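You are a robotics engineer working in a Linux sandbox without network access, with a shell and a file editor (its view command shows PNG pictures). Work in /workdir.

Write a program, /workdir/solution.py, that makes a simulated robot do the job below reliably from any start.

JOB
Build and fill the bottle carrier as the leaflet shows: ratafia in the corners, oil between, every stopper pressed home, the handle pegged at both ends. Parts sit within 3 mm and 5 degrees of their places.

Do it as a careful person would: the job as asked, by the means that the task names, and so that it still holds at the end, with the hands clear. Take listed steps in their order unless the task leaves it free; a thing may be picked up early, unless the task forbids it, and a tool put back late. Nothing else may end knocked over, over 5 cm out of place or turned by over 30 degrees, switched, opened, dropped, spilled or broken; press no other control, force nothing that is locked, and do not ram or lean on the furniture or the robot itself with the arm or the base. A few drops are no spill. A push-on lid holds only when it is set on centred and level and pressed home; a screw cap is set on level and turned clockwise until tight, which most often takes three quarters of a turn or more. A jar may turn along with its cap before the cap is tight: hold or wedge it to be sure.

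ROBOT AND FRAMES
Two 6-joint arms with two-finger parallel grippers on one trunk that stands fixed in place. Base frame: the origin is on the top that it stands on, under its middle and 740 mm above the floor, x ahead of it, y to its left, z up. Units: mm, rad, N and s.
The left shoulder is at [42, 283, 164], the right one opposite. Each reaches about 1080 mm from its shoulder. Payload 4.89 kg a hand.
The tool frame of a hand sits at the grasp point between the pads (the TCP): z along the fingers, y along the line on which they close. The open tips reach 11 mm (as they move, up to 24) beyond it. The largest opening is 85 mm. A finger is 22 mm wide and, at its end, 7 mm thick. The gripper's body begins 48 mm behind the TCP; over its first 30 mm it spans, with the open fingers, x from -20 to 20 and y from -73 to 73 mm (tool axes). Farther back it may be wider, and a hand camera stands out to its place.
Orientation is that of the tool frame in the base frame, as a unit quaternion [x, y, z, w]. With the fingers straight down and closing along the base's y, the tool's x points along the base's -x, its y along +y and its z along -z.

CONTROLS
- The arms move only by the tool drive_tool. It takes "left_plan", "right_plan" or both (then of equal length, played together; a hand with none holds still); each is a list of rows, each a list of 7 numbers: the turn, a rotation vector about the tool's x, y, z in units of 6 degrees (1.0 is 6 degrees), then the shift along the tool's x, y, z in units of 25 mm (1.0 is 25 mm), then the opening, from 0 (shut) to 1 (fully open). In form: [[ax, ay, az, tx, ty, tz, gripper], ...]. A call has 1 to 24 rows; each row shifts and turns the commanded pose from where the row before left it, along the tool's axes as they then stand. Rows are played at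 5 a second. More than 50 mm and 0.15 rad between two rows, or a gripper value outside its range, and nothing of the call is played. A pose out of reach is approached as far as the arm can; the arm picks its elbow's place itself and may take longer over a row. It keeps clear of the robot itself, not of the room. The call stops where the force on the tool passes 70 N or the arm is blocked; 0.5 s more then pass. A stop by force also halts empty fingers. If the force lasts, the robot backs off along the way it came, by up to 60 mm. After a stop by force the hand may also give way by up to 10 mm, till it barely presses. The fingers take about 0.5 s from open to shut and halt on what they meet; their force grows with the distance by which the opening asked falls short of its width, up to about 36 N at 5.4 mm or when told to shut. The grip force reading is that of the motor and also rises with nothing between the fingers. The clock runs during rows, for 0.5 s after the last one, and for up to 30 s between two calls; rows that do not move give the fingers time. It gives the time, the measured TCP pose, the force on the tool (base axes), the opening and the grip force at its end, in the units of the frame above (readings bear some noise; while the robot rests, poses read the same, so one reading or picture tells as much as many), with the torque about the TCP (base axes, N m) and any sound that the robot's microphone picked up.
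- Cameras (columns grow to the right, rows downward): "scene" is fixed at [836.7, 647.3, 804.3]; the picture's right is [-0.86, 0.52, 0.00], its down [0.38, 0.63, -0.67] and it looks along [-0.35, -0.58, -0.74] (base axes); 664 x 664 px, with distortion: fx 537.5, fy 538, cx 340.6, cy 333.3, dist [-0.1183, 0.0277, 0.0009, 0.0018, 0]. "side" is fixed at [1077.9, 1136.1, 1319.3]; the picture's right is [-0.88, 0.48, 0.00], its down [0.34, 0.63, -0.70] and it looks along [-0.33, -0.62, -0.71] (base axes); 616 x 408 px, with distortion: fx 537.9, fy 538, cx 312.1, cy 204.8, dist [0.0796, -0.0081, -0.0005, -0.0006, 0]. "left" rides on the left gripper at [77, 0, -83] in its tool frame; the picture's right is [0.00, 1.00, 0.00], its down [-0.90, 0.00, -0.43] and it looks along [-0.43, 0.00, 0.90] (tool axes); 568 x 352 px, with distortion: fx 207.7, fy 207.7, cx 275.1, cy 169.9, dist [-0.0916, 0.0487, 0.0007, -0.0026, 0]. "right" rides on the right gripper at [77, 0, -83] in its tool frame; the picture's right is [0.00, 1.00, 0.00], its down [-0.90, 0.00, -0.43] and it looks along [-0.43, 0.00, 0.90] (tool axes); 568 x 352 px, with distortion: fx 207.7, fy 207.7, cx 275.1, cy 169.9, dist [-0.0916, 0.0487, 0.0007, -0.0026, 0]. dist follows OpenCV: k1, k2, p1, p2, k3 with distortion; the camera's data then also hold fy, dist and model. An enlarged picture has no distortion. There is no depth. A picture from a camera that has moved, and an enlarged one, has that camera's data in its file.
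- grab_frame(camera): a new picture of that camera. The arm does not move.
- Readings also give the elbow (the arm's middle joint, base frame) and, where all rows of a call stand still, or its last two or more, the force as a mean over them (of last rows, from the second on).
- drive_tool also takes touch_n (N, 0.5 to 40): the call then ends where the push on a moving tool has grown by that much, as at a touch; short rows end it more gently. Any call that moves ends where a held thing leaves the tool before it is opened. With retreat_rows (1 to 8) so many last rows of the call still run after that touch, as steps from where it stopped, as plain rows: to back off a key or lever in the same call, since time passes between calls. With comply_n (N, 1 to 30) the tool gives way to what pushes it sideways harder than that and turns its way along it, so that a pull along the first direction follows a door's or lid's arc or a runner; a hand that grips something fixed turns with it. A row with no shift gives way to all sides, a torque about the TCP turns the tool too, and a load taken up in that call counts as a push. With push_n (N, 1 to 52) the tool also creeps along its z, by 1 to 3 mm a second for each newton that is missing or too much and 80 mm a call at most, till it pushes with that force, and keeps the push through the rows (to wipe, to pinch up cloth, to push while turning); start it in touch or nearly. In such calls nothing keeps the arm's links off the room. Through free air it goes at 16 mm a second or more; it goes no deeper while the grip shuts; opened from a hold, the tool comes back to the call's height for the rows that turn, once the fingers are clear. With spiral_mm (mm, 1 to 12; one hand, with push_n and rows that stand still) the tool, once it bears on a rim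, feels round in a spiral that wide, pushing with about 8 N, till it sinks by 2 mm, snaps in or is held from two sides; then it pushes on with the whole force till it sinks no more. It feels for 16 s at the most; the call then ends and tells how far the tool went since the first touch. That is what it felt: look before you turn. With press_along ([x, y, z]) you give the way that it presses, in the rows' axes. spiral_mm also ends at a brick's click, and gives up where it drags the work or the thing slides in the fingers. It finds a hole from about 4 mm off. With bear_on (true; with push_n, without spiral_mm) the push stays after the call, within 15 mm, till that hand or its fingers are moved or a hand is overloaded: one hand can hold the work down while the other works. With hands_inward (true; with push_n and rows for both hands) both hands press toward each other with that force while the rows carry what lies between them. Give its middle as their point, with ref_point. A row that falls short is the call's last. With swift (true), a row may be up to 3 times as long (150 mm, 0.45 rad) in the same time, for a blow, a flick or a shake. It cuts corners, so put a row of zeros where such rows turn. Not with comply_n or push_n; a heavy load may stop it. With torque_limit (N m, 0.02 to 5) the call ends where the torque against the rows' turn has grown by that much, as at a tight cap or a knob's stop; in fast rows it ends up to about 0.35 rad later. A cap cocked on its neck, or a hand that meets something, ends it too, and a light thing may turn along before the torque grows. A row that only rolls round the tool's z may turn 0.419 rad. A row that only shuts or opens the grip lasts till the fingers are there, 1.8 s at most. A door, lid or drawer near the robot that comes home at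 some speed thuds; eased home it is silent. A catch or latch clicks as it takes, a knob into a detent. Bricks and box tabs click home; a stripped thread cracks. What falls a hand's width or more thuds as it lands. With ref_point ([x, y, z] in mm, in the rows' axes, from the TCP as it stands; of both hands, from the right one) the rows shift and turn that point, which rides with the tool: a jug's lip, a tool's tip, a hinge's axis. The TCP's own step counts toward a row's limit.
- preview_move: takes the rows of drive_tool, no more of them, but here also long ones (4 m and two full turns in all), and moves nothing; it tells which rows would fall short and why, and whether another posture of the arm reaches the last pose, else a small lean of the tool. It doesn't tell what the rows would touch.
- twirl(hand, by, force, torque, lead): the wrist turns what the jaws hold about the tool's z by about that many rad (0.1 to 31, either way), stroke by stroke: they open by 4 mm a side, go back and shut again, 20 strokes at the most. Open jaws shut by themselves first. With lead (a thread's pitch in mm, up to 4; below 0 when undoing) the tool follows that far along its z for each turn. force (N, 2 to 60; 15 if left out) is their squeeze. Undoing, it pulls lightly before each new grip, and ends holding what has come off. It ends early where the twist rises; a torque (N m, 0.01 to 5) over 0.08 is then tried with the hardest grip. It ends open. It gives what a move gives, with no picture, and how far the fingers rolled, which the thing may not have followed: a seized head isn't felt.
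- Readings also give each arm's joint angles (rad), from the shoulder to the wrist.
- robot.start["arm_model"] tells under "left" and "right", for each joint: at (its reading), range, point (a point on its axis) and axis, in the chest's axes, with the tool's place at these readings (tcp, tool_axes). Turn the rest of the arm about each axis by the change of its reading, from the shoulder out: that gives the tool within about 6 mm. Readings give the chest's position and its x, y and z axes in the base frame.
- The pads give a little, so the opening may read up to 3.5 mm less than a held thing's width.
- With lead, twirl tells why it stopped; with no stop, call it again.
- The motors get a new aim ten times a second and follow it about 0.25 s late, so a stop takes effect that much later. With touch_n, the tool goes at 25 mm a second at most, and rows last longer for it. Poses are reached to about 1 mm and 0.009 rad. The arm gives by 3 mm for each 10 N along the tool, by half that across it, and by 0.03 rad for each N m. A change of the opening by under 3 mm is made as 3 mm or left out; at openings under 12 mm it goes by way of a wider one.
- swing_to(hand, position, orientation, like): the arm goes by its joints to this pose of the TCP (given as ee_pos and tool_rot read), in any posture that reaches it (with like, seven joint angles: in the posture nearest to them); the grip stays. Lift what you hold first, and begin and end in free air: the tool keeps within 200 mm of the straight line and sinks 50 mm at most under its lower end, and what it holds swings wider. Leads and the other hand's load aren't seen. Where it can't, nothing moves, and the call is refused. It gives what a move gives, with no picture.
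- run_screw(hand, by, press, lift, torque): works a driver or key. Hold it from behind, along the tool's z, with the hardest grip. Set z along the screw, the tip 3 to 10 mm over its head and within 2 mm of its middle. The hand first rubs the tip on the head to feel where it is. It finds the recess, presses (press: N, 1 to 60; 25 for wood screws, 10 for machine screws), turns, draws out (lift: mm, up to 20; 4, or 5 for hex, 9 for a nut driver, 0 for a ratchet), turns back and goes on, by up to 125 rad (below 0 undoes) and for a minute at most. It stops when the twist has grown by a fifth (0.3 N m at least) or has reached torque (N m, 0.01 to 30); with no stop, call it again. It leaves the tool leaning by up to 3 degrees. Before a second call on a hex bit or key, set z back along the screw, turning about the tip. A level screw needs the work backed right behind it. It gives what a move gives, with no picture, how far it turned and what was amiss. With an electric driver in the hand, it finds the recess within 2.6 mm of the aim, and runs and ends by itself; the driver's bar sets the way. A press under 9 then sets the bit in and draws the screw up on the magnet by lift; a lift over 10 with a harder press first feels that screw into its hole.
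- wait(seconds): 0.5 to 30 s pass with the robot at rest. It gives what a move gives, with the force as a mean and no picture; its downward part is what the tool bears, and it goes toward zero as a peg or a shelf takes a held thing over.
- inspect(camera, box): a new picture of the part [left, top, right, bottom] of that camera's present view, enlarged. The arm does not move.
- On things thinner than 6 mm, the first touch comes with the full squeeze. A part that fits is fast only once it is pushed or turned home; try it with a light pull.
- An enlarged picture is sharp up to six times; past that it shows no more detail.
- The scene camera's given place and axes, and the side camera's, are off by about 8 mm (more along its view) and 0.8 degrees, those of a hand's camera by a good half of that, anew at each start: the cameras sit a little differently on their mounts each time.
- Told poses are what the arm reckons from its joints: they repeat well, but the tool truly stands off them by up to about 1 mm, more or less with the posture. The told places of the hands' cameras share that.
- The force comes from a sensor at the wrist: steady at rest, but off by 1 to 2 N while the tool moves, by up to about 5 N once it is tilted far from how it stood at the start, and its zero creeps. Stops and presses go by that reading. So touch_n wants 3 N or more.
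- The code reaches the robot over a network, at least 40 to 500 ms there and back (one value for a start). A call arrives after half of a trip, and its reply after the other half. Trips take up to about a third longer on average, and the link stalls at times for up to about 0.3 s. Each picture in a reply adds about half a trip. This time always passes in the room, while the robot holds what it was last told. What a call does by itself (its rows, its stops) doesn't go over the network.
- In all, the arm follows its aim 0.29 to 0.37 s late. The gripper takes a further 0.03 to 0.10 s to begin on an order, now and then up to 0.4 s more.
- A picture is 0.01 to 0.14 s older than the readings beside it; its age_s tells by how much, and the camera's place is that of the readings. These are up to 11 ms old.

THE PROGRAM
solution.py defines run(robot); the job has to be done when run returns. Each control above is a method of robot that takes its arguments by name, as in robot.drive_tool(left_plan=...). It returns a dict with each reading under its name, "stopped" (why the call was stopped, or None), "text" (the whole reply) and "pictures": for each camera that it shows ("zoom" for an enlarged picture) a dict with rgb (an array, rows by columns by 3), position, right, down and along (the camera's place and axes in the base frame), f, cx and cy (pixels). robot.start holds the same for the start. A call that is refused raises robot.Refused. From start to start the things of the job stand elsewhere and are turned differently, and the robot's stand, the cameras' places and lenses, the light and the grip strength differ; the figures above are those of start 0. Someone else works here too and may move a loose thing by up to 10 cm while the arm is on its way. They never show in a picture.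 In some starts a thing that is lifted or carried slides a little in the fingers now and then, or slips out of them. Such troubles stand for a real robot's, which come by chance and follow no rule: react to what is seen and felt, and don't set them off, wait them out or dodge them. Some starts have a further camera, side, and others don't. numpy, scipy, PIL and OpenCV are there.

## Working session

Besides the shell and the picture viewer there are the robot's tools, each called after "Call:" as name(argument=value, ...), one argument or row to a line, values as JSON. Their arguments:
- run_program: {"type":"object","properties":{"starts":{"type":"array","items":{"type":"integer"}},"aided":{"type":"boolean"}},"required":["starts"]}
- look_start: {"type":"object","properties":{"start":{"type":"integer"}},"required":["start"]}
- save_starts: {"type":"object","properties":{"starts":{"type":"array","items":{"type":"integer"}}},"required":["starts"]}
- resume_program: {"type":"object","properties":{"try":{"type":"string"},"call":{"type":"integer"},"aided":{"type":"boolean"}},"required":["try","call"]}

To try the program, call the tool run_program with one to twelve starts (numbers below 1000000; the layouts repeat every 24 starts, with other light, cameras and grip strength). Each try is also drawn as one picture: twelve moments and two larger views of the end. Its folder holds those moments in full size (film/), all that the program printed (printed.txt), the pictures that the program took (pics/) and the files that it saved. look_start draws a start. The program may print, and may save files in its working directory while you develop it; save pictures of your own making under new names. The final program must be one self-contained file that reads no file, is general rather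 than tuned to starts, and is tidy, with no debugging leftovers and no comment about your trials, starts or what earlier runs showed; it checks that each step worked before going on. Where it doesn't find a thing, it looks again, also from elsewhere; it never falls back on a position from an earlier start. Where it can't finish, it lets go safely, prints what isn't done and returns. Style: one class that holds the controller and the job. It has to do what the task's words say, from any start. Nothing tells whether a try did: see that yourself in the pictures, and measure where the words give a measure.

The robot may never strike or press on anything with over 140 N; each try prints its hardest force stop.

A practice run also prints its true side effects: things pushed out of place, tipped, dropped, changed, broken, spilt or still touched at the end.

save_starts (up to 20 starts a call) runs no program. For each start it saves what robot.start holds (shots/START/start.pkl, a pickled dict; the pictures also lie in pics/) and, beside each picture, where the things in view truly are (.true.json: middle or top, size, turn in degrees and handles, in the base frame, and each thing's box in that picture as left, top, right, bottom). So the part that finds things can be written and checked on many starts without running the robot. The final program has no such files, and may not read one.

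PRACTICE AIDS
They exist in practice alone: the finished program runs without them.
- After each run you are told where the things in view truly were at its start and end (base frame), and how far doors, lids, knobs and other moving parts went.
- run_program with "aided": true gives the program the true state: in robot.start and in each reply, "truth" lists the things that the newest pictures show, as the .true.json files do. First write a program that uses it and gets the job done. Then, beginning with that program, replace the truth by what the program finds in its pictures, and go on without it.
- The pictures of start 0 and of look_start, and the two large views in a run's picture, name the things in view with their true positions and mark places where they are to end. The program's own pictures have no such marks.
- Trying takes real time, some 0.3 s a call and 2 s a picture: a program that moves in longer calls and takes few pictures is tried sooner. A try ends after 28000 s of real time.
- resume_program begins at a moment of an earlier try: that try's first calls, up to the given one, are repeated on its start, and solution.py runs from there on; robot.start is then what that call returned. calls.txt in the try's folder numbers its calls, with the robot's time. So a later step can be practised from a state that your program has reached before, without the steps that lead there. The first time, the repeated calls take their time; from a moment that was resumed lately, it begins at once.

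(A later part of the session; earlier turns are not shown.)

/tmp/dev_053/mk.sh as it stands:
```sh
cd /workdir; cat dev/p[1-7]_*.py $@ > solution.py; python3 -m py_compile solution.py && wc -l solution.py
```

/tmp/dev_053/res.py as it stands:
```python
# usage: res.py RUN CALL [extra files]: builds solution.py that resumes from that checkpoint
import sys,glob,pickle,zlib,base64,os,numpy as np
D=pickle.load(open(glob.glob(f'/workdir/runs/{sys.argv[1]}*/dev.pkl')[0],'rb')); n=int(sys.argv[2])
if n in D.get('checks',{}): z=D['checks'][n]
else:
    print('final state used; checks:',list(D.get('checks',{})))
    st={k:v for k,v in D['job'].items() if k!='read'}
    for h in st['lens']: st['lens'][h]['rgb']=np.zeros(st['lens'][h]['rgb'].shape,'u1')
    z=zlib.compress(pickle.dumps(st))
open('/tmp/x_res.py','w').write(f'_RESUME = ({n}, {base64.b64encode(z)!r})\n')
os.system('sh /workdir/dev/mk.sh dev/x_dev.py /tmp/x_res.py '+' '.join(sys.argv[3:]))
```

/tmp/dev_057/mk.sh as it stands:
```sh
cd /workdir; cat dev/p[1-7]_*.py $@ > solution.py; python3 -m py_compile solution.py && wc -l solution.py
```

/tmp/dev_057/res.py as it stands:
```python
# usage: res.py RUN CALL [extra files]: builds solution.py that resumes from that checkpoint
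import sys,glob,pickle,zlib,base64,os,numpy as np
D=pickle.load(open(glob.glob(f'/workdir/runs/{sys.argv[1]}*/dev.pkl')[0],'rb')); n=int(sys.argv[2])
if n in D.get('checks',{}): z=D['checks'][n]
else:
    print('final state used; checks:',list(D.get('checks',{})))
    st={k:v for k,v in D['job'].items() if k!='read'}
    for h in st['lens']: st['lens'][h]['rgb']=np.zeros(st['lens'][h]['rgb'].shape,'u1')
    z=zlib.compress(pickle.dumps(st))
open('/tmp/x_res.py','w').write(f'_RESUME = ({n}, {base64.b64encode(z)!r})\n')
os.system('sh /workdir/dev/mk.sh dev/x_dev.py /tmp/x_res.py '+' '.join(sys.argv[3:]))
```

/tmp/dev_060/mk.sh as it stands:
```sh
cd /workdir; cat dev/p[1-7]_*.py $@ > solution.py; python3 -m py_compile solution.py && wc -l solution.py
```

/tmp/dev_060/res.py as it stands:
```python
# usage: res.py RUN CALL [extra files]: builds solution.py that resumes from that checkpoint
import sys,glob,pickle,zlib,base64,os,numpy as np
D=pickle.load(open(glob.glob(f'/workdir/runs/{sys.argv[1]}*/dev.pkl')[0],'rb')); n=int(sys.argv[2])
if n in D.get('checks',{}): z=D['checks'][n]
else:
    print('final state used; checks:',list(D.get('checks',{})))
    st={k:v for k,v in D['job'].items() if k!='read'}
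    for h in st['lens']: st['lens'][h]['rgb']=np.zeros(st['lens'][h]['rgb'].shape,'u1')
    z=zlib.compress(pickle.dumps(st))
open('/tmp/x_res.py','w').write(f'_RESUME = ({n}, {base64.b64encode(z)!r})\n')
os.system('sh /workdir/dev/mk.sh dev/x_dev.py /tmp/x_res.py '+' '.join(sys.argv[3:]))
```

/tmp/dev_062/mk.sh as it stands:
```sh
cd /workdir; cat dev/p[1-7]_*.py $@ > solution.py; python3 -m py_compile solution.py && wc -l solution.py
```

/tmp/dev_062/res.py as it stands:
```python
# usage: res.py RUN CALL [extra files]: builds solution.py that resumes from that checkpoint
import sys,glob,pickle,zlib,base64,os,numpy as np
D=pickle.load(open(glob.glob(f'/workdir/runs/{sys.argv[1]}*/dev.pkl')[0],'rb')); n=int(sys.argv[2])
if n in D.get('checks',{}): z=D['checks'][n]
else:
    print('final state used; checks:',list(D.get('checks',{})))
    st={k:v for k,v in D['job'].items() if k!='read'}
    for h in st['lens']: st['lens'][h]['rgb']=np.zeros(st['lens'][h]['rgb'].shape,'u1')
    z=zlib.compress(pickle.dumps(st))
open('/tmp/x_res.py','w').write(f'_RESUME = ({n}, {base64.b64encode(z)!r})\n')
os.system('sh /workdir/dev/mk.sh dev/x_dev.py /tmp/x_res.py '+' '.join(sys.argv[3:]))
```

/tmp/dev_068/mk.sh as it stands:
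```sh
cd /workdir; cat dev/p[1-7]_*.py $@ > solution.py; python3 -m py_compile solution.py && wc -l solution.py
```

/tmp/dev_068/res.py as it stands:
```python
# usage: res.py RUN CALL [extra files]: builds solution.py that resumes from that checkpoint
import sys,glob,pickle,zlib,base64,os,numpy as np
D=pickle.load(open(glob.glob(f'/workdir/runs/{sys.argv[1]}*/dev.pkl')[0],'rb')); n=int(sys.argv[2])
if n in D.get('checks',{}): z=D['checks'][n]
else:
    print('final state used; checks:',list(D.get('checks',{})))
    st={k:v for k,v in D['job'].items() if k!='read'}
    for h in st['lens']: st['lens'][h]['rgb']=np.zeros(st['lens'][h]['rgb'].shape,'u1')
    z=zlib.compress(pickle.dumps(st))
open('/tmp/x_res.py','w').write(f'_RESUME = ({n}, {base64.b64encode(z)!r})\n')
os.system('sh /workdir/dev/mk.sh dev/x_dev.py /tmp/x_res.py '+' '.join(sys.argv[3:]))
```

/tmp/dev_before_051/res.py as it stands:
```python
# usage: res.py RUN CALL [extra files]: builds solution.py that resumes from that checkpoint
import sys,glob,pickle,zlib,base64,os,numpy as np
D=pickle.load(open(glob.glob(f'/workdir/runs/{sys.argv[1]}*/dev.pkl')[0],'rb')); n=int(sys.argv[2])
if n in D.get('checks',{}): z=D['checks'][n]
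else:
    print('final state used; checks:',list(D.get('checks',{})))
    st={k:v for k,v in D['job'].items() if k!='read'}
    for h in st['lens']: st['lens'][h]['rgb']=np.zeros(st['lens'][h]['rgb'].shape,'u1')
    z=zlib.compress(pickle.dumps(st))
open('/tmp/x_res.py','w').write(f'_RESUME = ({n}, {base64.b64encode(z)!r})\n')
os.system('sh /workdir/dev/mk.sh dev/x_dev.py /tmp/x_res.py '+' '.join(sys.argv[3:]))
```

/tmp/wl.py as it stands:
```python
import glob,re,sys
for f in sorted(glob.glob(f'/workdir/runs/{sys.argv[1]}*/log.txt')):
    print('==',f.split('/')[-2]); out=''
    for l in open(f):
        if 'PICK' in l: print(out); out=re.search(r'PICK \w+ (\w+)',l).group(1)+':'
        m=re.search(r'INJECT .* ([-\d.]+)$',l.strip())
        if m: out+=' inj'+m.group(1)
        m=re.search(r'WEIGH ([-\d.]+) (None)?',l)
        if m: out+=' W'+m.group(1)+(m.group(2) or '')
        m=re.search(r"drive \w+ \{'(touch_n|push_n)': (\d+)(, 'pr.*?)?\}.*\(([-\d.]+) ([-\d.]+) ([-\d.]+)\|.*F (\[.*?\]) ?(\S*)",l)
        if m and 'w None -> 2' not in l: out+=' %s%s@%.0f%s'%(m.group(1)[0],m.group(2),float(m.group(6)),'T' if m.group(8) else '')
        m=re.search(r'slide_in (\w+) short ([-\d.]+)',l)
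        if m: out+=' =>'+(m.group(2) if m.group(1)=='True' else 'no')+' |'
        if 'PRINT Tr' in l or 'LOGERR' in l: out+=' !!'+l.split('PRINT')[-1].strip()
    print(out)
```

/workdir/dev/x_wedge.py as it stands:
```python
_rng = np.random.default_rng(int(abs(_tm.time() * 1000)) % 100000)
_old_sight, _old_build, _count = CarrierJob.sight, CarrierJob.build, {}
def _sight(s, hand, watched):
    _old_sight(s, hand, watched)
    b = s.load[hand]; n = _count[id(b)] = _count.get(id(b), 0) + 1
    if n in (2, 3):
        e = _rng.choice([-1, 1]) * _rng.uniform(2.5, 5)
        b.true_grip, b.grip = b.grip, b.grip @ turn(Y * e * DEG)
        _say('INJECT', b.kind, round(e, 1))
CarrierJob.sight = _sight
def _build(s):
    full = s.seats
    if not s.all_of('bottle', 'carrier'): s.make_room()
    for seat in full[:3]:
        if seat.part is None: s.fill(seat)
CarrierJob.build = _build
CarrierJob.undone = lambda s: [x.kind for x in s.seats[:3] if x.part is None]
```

Call:
run_program(
  starts=[201,172],
)

```text
start 201: the program ran to its end; ended at 281 s after 123 calls; force stops 0; side effects: none; picture: runs/075_start201/film.png
truly, at the start (base frame, mm): wooden bottle carrier middle [430.0, -53.0, 29.0], turned 80.0 degrees; long divider middle [391.0, -261.0, 37.0], turned 98.0 degrees; short divider middle [480.0, -248.0, 37.0], turned 98.0 degrees; short divider middle [436.0, -255.0, 37.0], turned 98.0 degrees; small ratafia bottle middle [572.0, -212.0, 63.0], turned 102.0 degrees; small oil bottle middle [612.0, -281.0, 63.0], turned 76.0 degrees; small ratafia bottle middle [593.0, -378.0, 63.0], turned 117.0 degrees; small ratafia bottle middle [494.0, 105.0, 63.0], turned -11.0 degrees; small oil bottle middle [587.0, 241.0, 63.0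], turned -145.0 degrees; small ratafia bottle middle [475.0, 249.0, 63.0], turned 93.0 degrees; carrier handle middle [429.0, 368.0, 100.0], turned -175.0 degrees; handle peg middle [656.0, -30.0, 9.0], turned -124.0 degrees; handle peg middle [618.0, 45.0, 9.0], turned 106.0 degrees; cork stopper middle [404.0, 140.0, 21.0], turned 86.0 degrees; cork stopper middle [407.0, 188.0, 21.0], turned 86.0 degrees; cork stopper middle [410.0, 235.0, 21.0], turned 86.0 degrees
truly, at the end (base frame, mm): wooden bottle carrier middle [431.0, -61.0, 29.0], turned 79.0 degrees; long divider middle [431.0, -61.0, 31.0], turned -101.0 degrees; short divider middle [662.0, -168.0, 25.0], turned 98.0 degrees; short divider middle [436.0, -35.0, 31.0], turned 169.0 degrees; small ratafia bottle middle [572.0, -212.0, 63.0], turned 102.0 degrees; small oil bottle middle [612.0, -281.0, 63.0], turned 76.0 degrees; small ratafia bottle middle [593.0, -378.0, 63.0], turned 117.0 degrees; small ratafia bottle middle [494.0, 105.0, 63.0], turned -11.0 degrees; small oil bottle middle [587.0, 241.0, 63.0], turned -145.0 degrees; small ratafia bottle middle [475.0, 249.0, 63.0], turned 93.0 degrees; carrier handle middle [429.0, 368.0, 100.0], turned -175.0 degrees; handle peg middle [656.0, -30.0, 9.0], turned -124.0 degrees; handle peg middle [618.0, 45.0, 9.0], turned 106.0 degrees; cork stopper middle [404.0, 140.0, 21.0], turned 86.0 degrees; cork stopper middle [407.0, 188.0, 21.0], turned 86.0 degrees; cork stopper middle [410.0, 235.0, 21.0], turned 86.0 degrees
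Trouble: fake
Trouble: fake
Trouble: fake: holder blocked
Trouble: fake
Trouble: fake: holder blocked
Trouble: fake
Trouble: fake: holder blocked
Not done: short divider

start 172: the program ran to its end; ended at 302 s after 120 calls; force stops 0; side effects: none; picture: runs/075_start172/film.png
truly, at the start (base frame, mm): wooden bottle carrier middle [435.0, -54.0, 29.0], turned 67.0 degrees; long divider middle [309.0, -321.0, 37.0], turned 116.0 degrees; short divider middle [390.0, -282.0, 37.0], turned 116.0 degrees; short divider middle [350.0, -302.0, 37.0], turned 116.0 degrees; small ratafia bottle middle [568.0, -223.0, 63.0], turned 97.0 degrees; small oil bottle middle [603.0, -295.0, 63.0], turned 52.0 degrees; small ratafia bottle middle [556.0, -406.0, 63.0], turned 77.0 degrees; small ratafia bottle middle [503.0, 125.0, 63.0], turned 126.0 degrees; small oil bottle middle [533.0, 245.0, 63.0], turned 113.0 degrees; small ratafia bottle middle [598.0, 119.0, 63.0], turned 35.0 degrees; carrier handle middle [420.0, 365.0, 100.0], turned 177.0 degrees; handle peg middle [589.0, -133.0, 9.0], turned 46.0 degrees; handle peg middle [580.0, 28.0, 9.0], turned 73.0 degrees; cork stopper middle [426.0, 149.0, 21.0], turned 87.0 degrees; cork stopper middle [428.0, 197.0, 21.0], turned 87.0 degrees; cork stopper middle [430.0, 245.0, 21.0], turned 87.0 degrees
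truly, at the end (base frame, mm): wooden bottle carrier middle [436.0, -51.0, 29.0], turned 67.0 degrees; long divider middle [436.0, -51.0, 31.0], turned -113.0 degrees; short divider middle [447.0, -26.0, 31.0], turned 157.0 degrees; short divider middle [491.0, -261.0, 25.0], turned 116.0 degrees; small ratafia bottle middle [568.0, -223.0, 63.0], turned 97.0 degrees; small oil bottle middle [603.0, -295.0, 63.0], turned 52.0 degrees; small ratafia bottle middle [556.0, -406.0, 63.0], turned 77.0 degrees; small ratafia bottle middle [503.0, 125.0, 63.0], turned 126.0 degrees; small oil bottle middle [533.0, 245.0, 63.0], turned 113.0 degrees; small ratafia bottle middle [598.0, 119.0, 63.0], turned 35.0 degrees; carrier handle middle [420.0, 365.0, 100.0], turned 177.0 degrees; handle peg middle [589.0, -133.0, 9.0], turned 46.0 degrees; handle peg middle [580.0, 28.0, 9.0], turned 73.0 degrees; cork stopper middle [426.0, 149.0, 21.0], turned 87.0 degrees; cork stopper middle [428.0, 197.0, 21.0], turned 87.0 degrees; cork stopper middle [430.0, 245.0, 21.0], turned 87.0 degrees
Trouble: fake
Trouble: fake
Trouble: fake: holder blocked
Trouble: fake
Trouble: fake: holder blocked
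Trouble: fake
Trouble: fake: holder blocked
Not done: short divider
```

```bash
cd /workdir; python3 /tmp/wl.py 075; tail -12 runs/075_start201/log.txt | cut -c1-200
```

```text
== 075_start172

long: W0.50 inj4.8 t4@108 t6@99T p8@84T W0.72 t4@77 p6@60 =>-1.12 |
short: W0.27 inj-4.2 t4@105 t6@56T =>-1.48 |
short: !!Trouble: fake !!Trouble: fake !!Trouble: fake: holder blocked !!Trouble: fake !!Trouble: fake: holder blocked !!Trouble: fake !!Trouble: fake: holder blocked t4@51T
== 075_start201

long: W-0.50 inj-5.0 t4@104 t6@96T p8@56T =>0.04 |
short: W-0.41 inj2.6 t4@108T p8@57T =>0.34 |
short: !!Trouble: fake !!Trouble: fake !!Trouble: fake: holder blocked !!Trouble: fake !!Trouble: fake: holder blocked !!Trouble: fake !!Trouble: fake: holder blocked t4@51T
 248.2 #110 CHECK
 248.2 #110 PRINT Trouble: fake
 248.2 #110 CHECK
 251.7 #111 PRINT Trouble: fake: holder blocked
 251.7 #111 CHECK
 257.7 #113 SETDOWN right (661.8 -167.9 0.0|98.5 t0.0)
 263.5 #116   settle [-0.3 0.6 -0.5] [-0.03 0.06 0.20] [0.35 0.06 0.00]
 267.1 #117   drive right {'touch_n': 4} w None -> 4.8 (665.8 -192.1 50.8|98.2 t0.2) F [0.2 0.0 0.6] stopped in row 14 (right hand): TO 
 269.0 #118   drive right {} w 22 -> 21.9 (665.8 -192.1 50.7|98.2 t0.2) F [-0.1 0.0 0.4]  
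 273.4 #121   fit21 other [35] sh 0.97 n 250 d [0.2 -0.9 -0.0] [-0.6 -0.0 -0.4] (663.4 -167.3 -0.0|98.1 t0.6)
 273.4 #121 CHECK
 280.5 #123 PRINT Not done: short divider
```

```bash
cd /workdir; sed '/^def _build/,$d' dev/x_wedge.py | sed 's/uniform(2.5, 5)/uniform(1.5, 3)/; s/if n in (2, 3):/if n in (2, 3) and b.kind == "handle":/' > dev/x_wedge2.py; python3 dev/res.py 069_start219 426 dev/x_wedge2.py
```

```text
2261 solution.py
```

Call:
resume_program(
  try="069_start219",
  call=426,
)

```text
start 219: the program ran to its end; ended at 1212 s after 91 calls; force stops 0; side effects: none; picture: runs/076_start219/film.png
truly, at the start (base frame, mm): wooden bottle carrier middle [438.0, 37.0, 29.0], turned 92.0 degrees; long divider middle [365.0, -185.0, 37.0], turned 83.0 degrees; short divider middle [454.0, -196.0, 37.0], turned 83.0 degrees; short divider middle [410.0, -191.0, 37.0], turned 83.0 degrees; small ratafia bottle middle [584.0, -93.0, 63.0], turned -86.0 degrees; small oil bottle middle [519.0, -201.0, 63.0], turned 101.0 degrees; small ratafia bottle middle [532.0, -291.0, 63.0], turned 94.0 degrees; small ratafia bottle middle [498.0, 220.0, 63.0], turned 105.0 degrees; small oil bottle middle [480.0, 348.0, 63.0], turned 89.0 degrees; small ratafia bottle middle [611.0, 245.0, 63.0], turned 83.0 degrees; carrier handle middle [464.0, 475.0, 100.0], turned 178.0 degrees; handle peg middle [615.0, 45.0, 9.0], turned -90.0 degrees; handle peg middle [559.0, 111.0, 9.0], turned -84.0 degrees; cork stopper middle [368.0, 191.0, 21.0], turned 75.0 degrees; cork stopper middle [381.0, 237.0, 21.0], turned 75.0 degrees; cork stopper middle [393.0, 284.0, 21.0], turned 75.0 degrees
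truly, at the end (base frame, mm): wooden bottle carrier middle [438.0, 38.0, 29.0], turned 93.0 degrees; long divider middle [438.0, 38.0, 31.0], turned 93.0 degrees; short divider middle [440.0, 11.0, 31.0], turned -177.0 degrees; short divider middle [437.0, 65.0, 31.0], turned 3.0 degrees; small ratafia bottle middle [468.0, -13.0, 69.0], turned -112.0 degrees; small oil bottle middle [465.0, 40.0, 69.0], turned 134.0 degrees; small ratafia bottle middle [461.0, 93.0, 69.0], turned -173.0 degrees; small ratafia bottle middle [416.0, -16.0, 69.0], turned 49.0 degrees; small oil bottle middle [412.0, 37.0, 69.0], turned 62.0 degrees; small ratafia bottle middle [410.0, 90.0, 69.0], turned 26.0 degrees; carrier handle middle [438.0, 38.0, 100.0], turned 93.0 degrees; handle peg middle [433.0, 138.0, 35.0], turned 93.0 degrees; handle peg middle [444.0, -61.0, 35.0], turned -87.0 degrees; cork stopper middle [468.0, -13.0, 132.0], turned 78.0 degrees; cork stopper middle [416.0, -16.0, 132.0], turned -12.0 degrees; cork stopper middle [412.0, 37.0, 132.0], turned 138.0 degrees
The carrier is built and filled.
```

```bash
cd /workdir; python3 dev/res.py 067_start212 444 dev/x_wedge2.py
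```

```text
2261 solution.py
```

Call:
resume_program(
  try="067_start212",
  call=444,
)

```text
start 212: the program ran to its end; ended at 1353 s after 91 calls; force stops 0; side effects: none; picture: runs/077_start212/film.png
truly, at the start (base frame, mm): wooden bottle carrier middle [432.0, -19.0, 29.0], turned 71.0 degrees; long divider middle [380.0, -231.0, 37.0], turned 97.0 degrees; short divider middle [470.0, -220.0, 37.0], turned 97.0 degrees; short divider middle [425.0, -226.0, 37.0], turned 97.0 degrees; small ratafia bottle middle [577.0, -134.0, 63.0], turned 72.0 degrees; small oil bottle middle [605.0, -227.0, 63.0], turned 63.0 degrees; small ratafia bottle middle [443.0, -342.0, 63.0], turned 112.0 degrees; small ratafia bottle middle [491.0, 147.0, 63.0], turned 41.0 degrees; small oil bottle middle [486.0, 224.0, 63.0], turned 11.0 degrees; small ratafia bottle middle [573.0, 199.0, 63.0], turned 135.0 degrees; carrier handle middle [506.0, 377.0, 100.0], turned 160.0 degrees; handle peg middle [547.0, -44.0, 9.0], turned 84.0 degrees; handle peg middle [639.0, 23.0, 9.0], turned 78.0 degrees; cork stopper middle [420.0, 144.0, 21.0], turned 92.0 degrees; cork stopper middle [418.0, 192.0, 21.0], turned 92.0 degrees; cork stopper middle [416.0, 240.0, 21.0], turned 92.0 degrees
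truly, at the end (base frame, mm): wooden bottle carrier middle [432.0, -20.0, 29.0], turned 100.0 degrees; long divider middle [432.0, -20.0, 31.0], turned 101.0 degrees; short divider middle [437.0, -47.0, 31.0], turned -170.0 degrees; short divider middle [427.0, 6.0, 31.0], turned -169.0 degrees; small ratafia bottle middle [417.0, -78.0, 69.0], turned 111.0 degrees; small oil bottle middle [406.0, -26.0, 69.0], turned 104.0 degrees; small ratafia bottle middle [397.0, 28.0, 69.0], turned 119.0 degrees; small ratafia bottle middle [449.0, 38.0, 69.0], turned -8.0 degrees; small oil bottle middle [459.0, -15.0, 69.0], turned -9.0 degrees; small ratafia bottle middle [468.0, -68.0, 69.0], turned 116.0 degrees; carrier handle middle [433.0, -20.0, 100.0], turned -80.0 degrees; handle peg middle [414.0, 78.0, 35.0], turned 100.0 degrees; handle peg middle [451.0, -117.0, 35.0], turned -80.0 degrees; cork stopper middle [449.0, 38.0, 132.0], turned 73.0 degrees; cork stopper middle [397.0, 28.0, 132.0], turned 43.0 degrees; cork stopper middle [406.0, -26.0, 132.0], turned 103.0 degrees
The carrier is built and filled.
```

```bash
cd /workdir; python3 /tmp/wl.py 076; python3 /tmp/wl.py 077
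```

```text
== 076_start219
 t7@252 W-0.78 inj-2.9 t4@224 t6@214T p8@184T =>1.55 |
peg: t6@28 t7@55 t4@56 t6@56T =>-0.52 |
peg: t6@28 t4@27T
peg: t6@28 t7@56 t4@56 t6@56T =>-0.52 |
== 077_start212
 t7@249 W-0.78 inj-2.4 t4@227 t6@208T p8@184T =>-1.20 |
peg: t6@26 t4@26T
peg: t6@28 t7@55 t4@56 t6@56T =>-0.42 |
peg: t6@28 t7@55 t4@56 t6@55T =>-1.39 |
```

```bash
cd /workdir; sh dev/mk.sh; cp solution.py /tmp/final_b.py; rm -rf /tmp/dev_078; cp -r dev /tmp/dev_078; diff /tmp/final_a.py solution.py; python3 -m pyflakes solution.py 2>/dev/null; awk 'length>128' solution.py | wc -l
```

```text
2160 solution.py
1361,1364c1361,1363
<     def spiral(self, hand, way):
<         """Pushes lightly along the way and feels round until the held part sinks in."""
<         along = self.aim[hand][:3, :3].T @ way
<         self.drive(hand, [self.aim[hand]] * 3, push_n=8, spiral_mm=3, press_along=along.tolist())
---
>     def push(self, hand, poses, force, **options):
>         """Plays the poses while the hand pushes down with the force."""
>         self.drive(hand, poses, push_n=force, press_along=(-self.aim[hand][2, :3]).tolist(), **options)
1366a1366,1374
>     def spiral(self, hand):
>         """Pushes down lightly and feels round until the held part sinks in."""
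>         self.push(hand, [self.aim[hand]] * 3, 8, spiral_mm=3)
> 
>     def weigh(self, hand):
>         """What the hand bears at rest."""
>         self.drive(hand, [self.aim[hand]] * 7)
>         return -self.read.get(hand + "_mean force", self.force(hand))[2]
> 
1713c1721
<             self.spiral(hand, -Z)
---
>             self.spiral(hand)
1724a1733,1740
>     def lay_aside(self):
>         """Empties the hands on the bare table."""
>         for hand, thing in self.load.items():
>             places = islice(self.free_places(thing, [0], 50), 0, 60, 6) if thing else ()
>             pose = next((pose for pose in places if self.go(hand, shift(z=160) @ pose @ inv(thing.grip))), None)
>             if pose is not None:
>                 self.set_down(hand, pose)
> 
1883c1899
<     def slide_in(self, hand, target, back, depth, slack, offsets, tip=(0, 0, 0), spirals=0):
---
>     def slide_in(self, hand, target, back, depth, slack, offsets, tip=(0, 0, 0), remedy=None):
1886c1902
<         Where it catches, it feels round in up to so many spirals; then it draws back and tries the next offset.
---
>         Where it catches, the remedy is tried; failing that, it draws back and tries the next offset.
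1896,1898c1912,1913
<             for _ in range(spirals):
<                 if short() >= slack:
<                     self.spiral(hand, -back)
---
>             if remedy and short() > 3:
>                 remedy()
1914a1930,1956
>     def rocking(self, hand, target, rise):
>         """Poses that rock the held board to and fro in its own plane and lift it by that much."""
>         pivot = self.carrier.pose @ target @ shift(z=RIM - 10 - target[2, 3])
>         return [shift(z=rise * t) @ pivot @ turn(Y * 5 * DEG * np.sin(2 * np.pi * t)) @ inv(pivot) @ self.aim[hand]
>                 for t in np.arange(1, 25) / 24]
> 
>     def coax(self, hand, target, weight):
>         """Works in a board that has caught, or else loosens it, so that the carrier will not come up with it.
> 
>         The weight is what the hand bears with the board alone.
>         """
>         self.spiral(hand)
>         if not 4 < self.short_of(hand, target) < RIM - target[2, 3] - 4:
>             return
>         for _ in range(TRIES):
>             for _ in range(4):
>                 self.drive(hand, self.rocking(hand, target, 3.5))
>             if self.weigh(hand) < weight + 1.2:
>                 return
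>             self.feel(hand, -Z * 20, 4, 2)
>             for _ in range(2):
>                 self.push(hand, self.rocking(hand, target, 0), 6)
>                 if self.short_of(hand, target) < 3:
>                     return
>         self.let_go(hand, "wedged", self.load[hand].grasp.opening, Z * 70)
>         raise Trouble("a part is wedged in the carrier")
> 
1924a1967
>             weight = self.weigh(hand)
1926c1969
<             if self.slide_in(hand, target, Z, depth, 5, [offset], spirals=2):
---
>             if self.slide_in(hand, target, Z, depth, 4, [offset], remedy=lambda: self.coax(hand, target, weight)):
2106c2149
<             if setbacks.count(setbacks[-1]) == TRIES:
---
>             if setbacks.count(setbacks[-1]) == TRIES or any(thing.where == "wedged" for thing in self.things):
2110c2153,2154
<         self.attempt(self.lift_hands, self.put_back)
---
>         if not self.attempt(self.lift_hands, self.put_back):
>             self.attempt(self.lift_hands, self.lay_aside)
2
```

Call:
run_program(
  starts=[224,225,226,227,228,229,230,231],
)

```text
start 224: the program ran to its end; ended at 1279 s after 519 calls; force stops 0; side effects: none; picture: runs/078_start224/film.png
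truly, at the start (base frame, mm): wooden bottle carrier middle [483.0, -8.0, 29.0], turned 73.0 degrees; long divider middle [351.0, -234.0, 37.0], turned 96.0 degrees; short divider middle [441.0, -225.0, 37.0], turned 96.0 degrees; short divider middle [396.0, -229.0, 37.0], turned 96.0 degrees; small ratafia bottle middle [573.0, -170.0, 63.0], turned -22.0 degrees; small oil bottle middle [646.0, -185.0, 63.0], turned 84.0 degrees; small ratafia bottle middle [568.0, -325.0, 63.0], turned 122.0 degrees; small ratafia bottle middle [493.0, 178.0, 63.0], turned 104.0 degrees; small oil bottle middle [585.0, 280.0, 63.0], turned 102.0 degrees; small ratafia bottle middle [482.0, 246.0, 63.0], turned 89.0 degrees; carrier handle middle [462.0, 415.0, 100.0], turned 164.0 degrees; handle peg middle [618.0, -54.0, 9.0], turned -53.0 degrees; handle peg middle [639.0, 65.0, 9.0], turned 84.0 degrees; cork stopper middle [405.0, 207.0, 21.0], turned 84.0 degrees; cork stopper middle [410.0, 255.0, 21.0], turned 84.0 degrees; cork stopper middle [416.0, 303.0, 21.0], turned 84.0 degrees
truly, at the end (base frame, mm): wooden bottle carrier middle [480.0, -10.0, 29.0], turned 53.0 degrees; long divider middle [481.0, -10.0, 31.0], turned 53.0 degrees; short divider middle [497.0, 12.0, 31.0], turned -37.0 degrees; short divider middle [464.0, -31.0, 31.0], turned -37.0 degrees; small ratafia bottle middle [429.0, -37.0, 69.0], turned -89.0 degrees; small oil bottle middle [501.0, -24.0, 69.0], turned 107.0 degrees; small ratafia bottle middle [469.0, -68.0, 69.0], turned 175.0 degrees; small ratafia bottle middle [533.0, 17.0, 69.0], turned 158.0 degrees; small oil bottle middle [460.0, 6.0, 69.0], turned 66.0 degrees; small ratafia bottle middle [491.0, 50.0, 69.0], turned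 111.0 degrees; carrier handle middle [480.0, -10.0, 100.0], turned -127.0 degrees; handle peg middle [421.0, -89.0, 35.0], turned -127.0 degrees; handle peg middle [540.0, 70.0, 35.0], turned 54.0 degrees; cork stopper middle [429.0, -37.0, 132.0], turned 16.0 degrees; cork stopper middle [533.0, 17.0, 132.0], turned 137.0 degrees; cork stopper middle [460.0, 6.0, 132.0], turned 17.0 degrees
The carrier is built and filled.

start 225: the program ran to its end; ended at 1240 s after 562 calls; force stops 0; side effects: none; picture: runs/078_start225/film.png
truly, at the start (base frame, mm): wooden bottle carrier middle [430.0, -53.0, 29.0], turned 80.0 degrees; long divider middle [391.0, -261.0, 37.0], turned 98.0 degrees; short divider middle [480.0, -248.0, 37.0], turned 98.0 degrees; short divider middle [436.0, -255.0, 37.0], turned 98.0 degrees; small ratafia bottle middle [572.0, -212.0, 63.0], turned 102.0 degrees; small oil bottle middle [612.0, -281.0, 63.0], turned 76.0 degrees; small ratafia bottle middle [593.0, -378.0, 63.0], turned 117.0 degrees; small ratafia bottle middle [494.0, 105.0, 63.0], turned -11.0 degrees; small oil bottle middle [587.0, 241.0, 63.0], turned -145.0 degrees; small ratafia bottle middle [475.0, 249.0, 63.0], turned 93.0 degrees; carrier handle middle [429.0, 368.0, 100.0], turned -175.0 degrees; handle peg middle [656.0, -30.0, 9.0], turned -124.0 degrees; handle peg middle [618.0, 45.0, 9.0], turned 106.0 degrees; cork stopper middle [404.0, 140.0, 21.0], turned 86.0 degrees; cork stopper middle [407.0, 188.0, 21.0], turned 86.0 degrees; cork stopper middle [410.0, 235.0, 21.0], turned 86.0 degrees
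truly, at the end (base frame, mm): wooden bottle carrier middle [431.0, -53.0, 29.0], turned 80.0 degrees; long divider middle [431.0, -53.0, 31.0], turned -100.0 degrees; short divider middle [426.0, -79.0, 31.0], turned 170.0 degrees; short divider middle [435.0, -27.0, 31.0], turned 170.0 degrees; small ratafia bottle middle [466.0, -6.0, 69.0], turned 93.0 degrees; small oil bottle middle [404.0, -48.0, 69.0], turned 95.0 degrees; small ratafia bottle middle [447.0, -110.0, 69.0], turned -135.0 degrees; small ratafia bottle middle [395.0, -100.0, 69.0], turned -21.0 degrees; small oil bottle middle [457.0, -58.0, 69.0], turned 175.0 degrees; small ratafia bottle middle [414.0, 4.0, 69.0], turned 23.0 degrees; carrier handle middle [430.0, -53.0, 100.0], turned 80.0 degrees; handle peg middle [413.0, -151.0, 35.0], turned -100.0 degrees; handle peg middle [447.0, 45.0, 35.0], turned 80.0 degrees; cork stopper middle [466.0, -6.0, 132.0], turned 38.0 degrees; cork stopper middle [414.0, 4.0, 132.0], turned -14.0 degrees; cork stopper middle [404.0, -48.0, 132.0], turned -15.0 degrees
The carrier is built and filled.

start 226: the program ran to its end; ended at 1191 s after 531 calls; force stops 0; side effects: none; picture: runs/078_start226/film.png
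truly, at the start (base frame, mm): wooden bottle carrier middle [469.0, -5.0, 29.0], turned 87.0 degrees; long divider middle [347.0, -217.0, 37.0], turned 89.0 degrees; short divider middle [437.0, -219.0, 37.0], turned 89.0 degrees; short divider middle [392.0, -218.0, 37.0], turned 89.0 degrees; small ratafia bottle middle [531.0, -161.0, 63.0], turned 68.0 degrees; small oil bottle middle [624.0, -162.0, 63.0], turned 106.0 degrees; small ratafia bottle middle [428.0, -335.0, 63.0], turned -20.0 degrees; small ratafia bottle middle [497.0, 165.0, 63.0], turned 83.0 degrees; small oil bottle middle [593.0, 279.0, 63.0], turned 89.0 degrees; small ratafia bottle middle [493.0, 284.0, 63.0], turned 109.0 degrees; carrier handle middle [329.0, 331.0, 100.0], turned 180.0 degrees; handle peg middle [628.0, 18.0, 9.0], turned -164.0 degrees; handle peg middle [587.0, 134.0, 9.0], turned 86.0 degrees; cork stopper middle [401.0, 152.0, 21.0], turned 89.0 degrees; cork stopper middle [402.0, 200.0, 21.0], turned 89.0 degrees; cork stopper middle [403.0, 248.0, 21.0], turned 89.0 degrees
truly, at the end (base frame, mm): wooden bottle carrier middle [468.0, -2.0, 29.0], turned 86.0 degrees; long divider middle [468.0, -2.0, 31.0], turned 86.0 degrees; short divider middle [470.0, 25.0, 31.0], turned 176.0 degrees; short divider middle [466.0, -29.0, 31.0], turned 176.0 degrees; small ratafia bottle middle [438.0, -55.0, 69.0], turned 126.0 degrees; small oil bottle middle [494.0, -4.0, 69.0], turned 132.0 degrees; small ratafia bottle middle [497.0, 49.0, 69.0], turned 61.0 degrees; small ratafia bottle middle [491.0, -57.0, 69.0], turned 79.0 degrees; small oil bottle middle [442.0, 0.0, 69.0], turned 55.0 degrees; small ratafia bottle middle [445.0, 53.0, 69.0], turned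 46.0 degrees; carrier handle middle [468.0, -2.0, 100.0], turned -94.0 degrees; handle peg middle [461.0, -101.0, 35.0], turned -94.0 degrees; handle peg middle [474.0, 97.0, 35.0], turned 86.0 degrees; cork stopper middle [497.0, 49.0, 132.0], turned 55.0 degrees; cork stopper middle [445.0, 53.0, 132.0], turned -5.0 degrees; cork stopper middle [442.0, 0.0, 132.0], turned -5.0 degrees
The carrier is built and filled.

start 227: the program ran to its end; ended at 1228 s after 556 calls; force stops 0; side effects: none; picture: runs/078_start227/film.png
truly, at the start (base frame, mm): wooden bottle carrier middle [432.0, -25.0, 29.0], turned 93.0 degrees; long divider middle [349.0, -270.0, 37.0], turned 94.0 degrees; short divider middle [438.0, -265.0, 37.0], turned 94.0 degrees; short divider middle [394.0, -267.0, 37.0], turned 94.0 degrees; small ratafia bottle middle [645.0, -99.0, 63.0], turned 99.0 degrees; small oil bottle middle [609.0, -248.0, 63.0], turned 61.0 degrees; small ratafia bottle middle [501.0, -334.0, 63.0], turned 118.0 degrees; small ratafia bottle middle [528.0, 144.0, 63.0], turned 92.0 degrees; small oil bottle middle [512.0, 220.0, 63.0], turned -154.0 degrees; small ratafia bottle middle [620.0, 152.0, 63.0], turned -106.0 degrees; carrier handle middle [365.0, 389.0, 100.0], turned -178.0 degrees; handle peg middle [658.0, -28.0, 9.0], turned -65.0 degrees; handle peg middle [651.0, 71.0, 9.0], turned 58.0 degrees; cork stopper middle [406.0, 122.0, 21.0], turned 91.0 degrees; cork stopper middle [405.0, 170.0, 21.0], turned 91.0 degrees; cork stopper middle [404.0, 218.0, 21.0], turned 91.0 degrees
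truly, at the end (base frame, mm): wooden bottle carrier middle [433.0, -25.0, 29.0], turned 93.0 degrees; long divider middle [433.0, -24.0, 31.0], turned -87.0 degrees; short divider middle [434.0, -51.0, 31.0], turned 3.0 degrees; short divider middle [431.0, 2.0, 31.0], turned -177.0 degrees; small ratafia bottle middle [409.0, -78.0, 69.0], turned 133.0 degrees; small oil bottle middle [407.0, -26.0, 69.0], turned 94.0 degrees; small ratafia bottle middle [403.0, 27.0, 69.0], turned -180.0 degrees; small ratafia bottle middle [462.0, -76.0, 69.0], turned 125.0 degrees; small oil bottle middle [460.0, -22.0, 69.0], turned 180.0 degrees; small ratafia bottle middle [458.0, 30.0, 69.0], turned 167.0 degrees; carrier handle middle [433.0, -24.0, 100.0], turned 93.0 degrees; handle peg middle [438.0, -123.0, 35.0], turned -87.0 degrees; handle peg middle [428.0, 75.0, 35.0], turned 93.0 degrees; cork stopper middle [409.0, -78.0, 132.0], turned 94.0 degrees; cork stopper middle [403.0, 27.0, 132.0], turned 64.0 degrees; cork stopper middle [407.0, -26.0, 132.0], turned 94.0 degrees
The carrier is built and filled.

start 228: the program ran to its end; ended at 1349 s after 545 calls; force stops 0; side effects: none; picture: runs/078_start228/film.png
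truly, at the start (base frame, mm): wooden bottle carrier middle [449.0, 38.0, 29.0], turned 109.0 degrees; long divider middle [364.0, -171.0, 37.0], turned 94.0 degrees; short divider middle [454.0, -165.0, 37.0], turned 94.0 degrees; short divider middle [409.0, -168.0, 37.0], turned 94.0 degrees; small ratafia bottle middle [606.0, -112.0, 63.0], turned 98.0 degrees; small oil bottle middle [510.0, -186.0, 63.0], turned 90.0 degrees; small ratafia bottle middle [460.0, -279.0, 63.0], turned 124.0 degrees; small ratafia bottle middle [478.0, 212.0, 63.0], turned 75.0 degrees; small oil bottle middle [510.0, 345.0, 63.0], turned 76.0 degrees; small ratafia bottle middle [649.0, 232.0, 63.0], turned -127.0 degrees; carrier handle middle [419.0, 441.0, 100.0], turned -168.0 degrees; handle peg middle [662.0, 8.0, 9.0], turned -121.0 degrees; handle peg middle [613.0, 72.0, 9.0], turned -139.0 degrees; cork stopper middle [380.0, 198.0, 21.0], turned 89.0 degrees; cork stopper middle [380.0, 246.0, 21.0], turned 89.0 degrees; cork stopper middle [381.0, 294.0, 21.0], turned 89.0 degrees
truly, at the end (base frame, mm): wooden bottle carrier middle [448.0, 36.0, 29.0], turned 109.0 degrees; long divider middle [448.0, 37.0, 31.0], turned 109.0 degrees; short divider middle [457.0, 12.0, 31.0], turned 19.0 degrees; short divider middle [439.0, 62.0, 31.0], turned 19.0 degrees; small ratafia bottle middle [490.0, -5.0, 69.0], turned 89.0 degrees; small oil bottle middle [472.0, 46.0, 69.0], turned 139.0 degrees; small ratafia bottle middle [455.0, 95.0, 69.0], turned 143.0 degrees; small ratafia bottle middle [440.0, -23.0, 69.0], turned 33.0 degrees; small oil bottle middle [424.0, 27.0, 69.0], turned 34.0 degrees; small ratafia bottle middle [405.0, 78.0, 69.0], turned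 -167.0 degrees; carrier handle middle [448.0, 36.0, 100.0], turned 109.0 degrees; handle peg middle [415.0, 130.0, 35.0], turned 109.0 degrees; handle peg middle [480.0, -57.0, 35.0], turned -71.0 degrees; cork stopper middle [490.0, -5.0, 132.0], turned 109.0 degrees; cork stopper middle [440.0, -23.0, 132.0], turned 79.0 degrees; cork stopper middle [424.0, 27.0, 132.0], turned 19.0 degrees
The carrier is built and filled.

start 229: the program ran to its end; ended at 1365 s after 555 calls; force stops 0; side effects: none; picture: runs/078_start229/film.png
truly, at the start (base frame, mm): wooden bottle carrier middle [412.0, 37.0, 29.0], turned 97.0 degrees; long divider middle [358.0, -172.0, 37.0], turned 61.0 degrees; short divider middle [437.0, -215.0, 37.0], turned 61.0 degrees; short divider middle [397.0, -193.0, 37.0], turned 61.0 degrees; small ratafia bottle middle [547.0, -101.0, 63.0], turned 88.0 degrees; small oil bottle middle [579.0, -201.0, 63.0], turned 80.0 degrees; small ratafia bottle middle [569.0, -299.0, 63.0], turned 69.0 degrees; small ratafia bottle middle [501.0, 197.0, 63.0], turned 100.0 degrees; small oil bottle middle [533.0, 336.0, 63.0], turned 104.0 degrees; small ratafia bottle middle [600.0, 283.0, 63.0], turned 83.0 degrees; carrier handle middle [334.0, 439.0, 100.0], turned -153.0 degrees; handle peg middle [525.0, 74.0, 9.0], turned -10.0 degrees; handle peg middle [601.0, 36.0, 9.0], turned 100.0 degrees; cork stopper middle [399.0, 189.0, 21.0], turned 82.0 degrees; cork stopper middle [406.0, 237.0, 21.0], turned 82.0 degrees; cork stopper middle [413.0, 284.0, 21.0], turned 82.0 degrees
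truly, at the end (base frame, mm): wooden bottle carrier middle [412.0, 38.0, 29.0], turned 97.0 degrees; long divider middle [412.0, 38.0, 31.0], turned 98.0 degrees; short divider middle [409.0, 65.0, 31.0], turned 7.0 degrees; short divider middle [415.0, 11.0, 31.0], turned 8.0 degrees; small ratafia bottle middle [393.0, -17.0, 69.0], turned 126.0 degrees; small oil bottle middle [438.0, 42.0, 69.0], turned 117.0 degrees; small ratafia bottle middle [445.0, -10.0, 69.0], turned 78.0 degrees; small ratafia bottle middle [432.0, 94.0, 69.0], turned 108.0 degrees; small oil bottle middle [386.0, 36.0, 69.0], turned 83.0 degrees; small ratafia bottle middle [380.0, 88.0, 69.0], turned 30.0 degrees; carrier handle middle [412.0, 38.0, 100.0], turned 98.0 degrees; handle peg middle [399.0, 137.0, 35.0], turned 98.0 degrees; handle peg middle [425.0, -60.0, 35.0], turned -83.0 degrees; cork stopper middle [445.0, -10.0, 132.0], turned 88.0 degrees; cork stopper middle [432.0, 94.0, 132.0], turned -1.0 degrees; cork stopper middle [386.0, 36.0, 132.0], turned 0.0 degrees
Trouble: the fingers did not close on the peg
The carrier is built and filled.

start 230: the program ran to its end; ended at 1309 s after 540 calls; force stops 0; side effects: none; picture: runs/078_start230/film.png
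truly, at the start (base frame, mm): wooden bottle carrier middle [465.0, -20.0, 29.0], turned 86.0 degrees; long divider middle [339.0, -273.0, 37.0], turned 94.0 degrees; short divider middle [429.0, -267.0, 37.0], turned 94.0 degrees; short divider middle [384.0, -270.0, 37.0], turned 94.0 degrees; small ratafia bottle middle [598.0, -176.0, 63.0], turned 72.0 degrees; small oil bottle middle [612.0, -258.0, 63.0], turned 67.0 degrees; small ratafia bottle middle [505.0, -341.0, 63.0], turned -2.0 degrees; small ratafia bottle middle [650.0, 49.0, 63.0], turned -145.0 degrees; small oil bottle middle [492.0, 260.0, 63.0], turned 78.0 degrees; small ratafia bottle middle [610.0, 231.0, 63.0], turned 104.0 degrees; carrier handle middle [557.0, 379.0, 100.0], turned 177.0 degrees; handle peg middle [569.0, -49.0, 9.0], turned 103.0 degrees; handle peg middle [566.0, 71.0, 9.0], turned 98.0 degrees; cork stopper middle [396.0, 182.0, 21.0], turned 86.0 degrees; cork stopper middle [400.0, 230.0, 21.0], turned 86.0 degrees; cork stopper middle [403.0, 278.0, 21.0], turned 86.0 degrees
truly, at the end (base frame, mm): wooden bottle carrier middle [464.0, -20.0, 29.0], turned 86.0 degrees; long divider middle [464.0, -20.0, 31.0], turned -94.0 degrees; short divider middle [466.0, 7.0, 31.0], turned 176.0 degrees; short divider middle [462.0, -46.0, 31.0], turned 176.0 degrees; small ratafia bottle middle [433.0, -71.0, 69.0], turned 128.0 degrees; small oil bottle middle [437.0, -17.0, 69.0], turned 93.0 degrees; small ratafia bottle middle [494.0, 32.0, 69.0], turned -6.0 degrees; small ratafia bottle middle [486.0, -75.0, 69.0], turned -119.0 degrees; small oil bottle middle [491.0, -21.0, 69.0], turned 43.0 degrees; small ratafia bottle middle [442.0, 36.0, 69.0], turned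 41.0 degrees; carrier handle middle [464.0, -20.0, 100.0], turned 86.0 degrees; handle peg middle [457.0, -119.0, 35.0], turned -94.0 degrees; handle peg middle [471.0, 80.0, 35.0], turned 86.0 degrees; cork stopper middle [494.0, 32.0, 132.0], turned 51.0 degrees; cork stopper middle [442.0, 36.0, 132.0], turned -8.0 degrees; cork stopper middle [491.0, -21.0, 132.0], turned 52.0 degrees
The carrier is built and filled.

start 231: the program ran to its end; ended at 1741 s after 623 calls; force stops 0; side effects: none; picture: runs/078_start231/film.png
truly, at the start (base frame, mm): wooden bottle carrier middle [190.0, 0.0, 29.0], turned -90.0 degrees; long divider middle [331.0, 218.0, 37.0], turned -72.0 degrees; short divider middle [245.0, 191.0, 37.0], turned -72.0 degrees; short divider middle [288.0, 205.0, 37.0], turned -72.0 degrees; small ratafia bottle middle [62.0, 181.0, 63.0], turned -112.0 degrees; small oil bottle middle [141.0, 147.0, 63.0], turned -22.0 degrees; small ratafia bottle middle [167.0, 336.0, 63.0], turned -52.0 degrees; small ratafia bottle middle [168.0, -140.0, 63.0], turned -97.0 degrees; small oil bottle middle [142.0, -238.0, 63.0], turned -36.0 degrees; small ratafia bottle middle [21.0, -182.0, 63.0], turned -86.0 degrees; carrier handle middle [277.0, -398.0, 100.0], turned -16.0 degrees; handle peg middle [71.0, 58.0, 9.0], turned -55.0 degrees; handle peg middle [91.0, -111.0, 9.0], turned -119.0 degrees; cork stopper middle [315.0, -149.0, 21.0], turned -112.0 degrees; cork stopper middle [297.0, -194.0, 21.0], turned -112.0 degrees; cork stopper middle [279.0, -238.0, 21.0], turned -112.0 degrees
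truly, at the end (base frame, mm): wooden bottle carrier middle [216.0, 1.0, 29.0], turned -90.0 degrees; long divider middle [216.0, 1.0, 31.0], turned -90.0 degrees; short divider middle [215.0, -26.0, 31.0], turned 0.0 degrees; short divider middle [216.0, 27.0, 31.0], turned 0.0 degrees; small ratafia bottle middle [242.0, 55.0, 69.0], turned -52.0 degrees; small oil bottle middle [190.0, 2.0, 69.0], turned -22.0 degrees; small ratafia bottle middle [242.0, -52.0, 69.0], turned 7.0 degrees; small ratafia bottle middle [190.0, 54.0, 69.0], turned -67.0 degrees; small oil bottle middle [243.0, 0.0, 69.0], turned 174.0 degrees; small ratafia bottle middle [190.0, -53.0, 69.0], turned -85.0 degrees; carrier handle middle [216.0, 1.0, 100.0], turned -90.0 degrees; handle peg middle [215.0, -98.0, 35.0], turned -90.0 degrees; handle peg middle [216.0, 100.0, 35.0], turned 90.0 degrees; cork stopper middle [242.0, -52.0, 132.0], turned -82.0 degrees; cork stopper middle [242.0, 55.0, 132.0], turned -82.0 degrees; cork stopper middle [243.0, 0.0, 132.0], turned -112.0 degrees
The carrier is built and filled.
```

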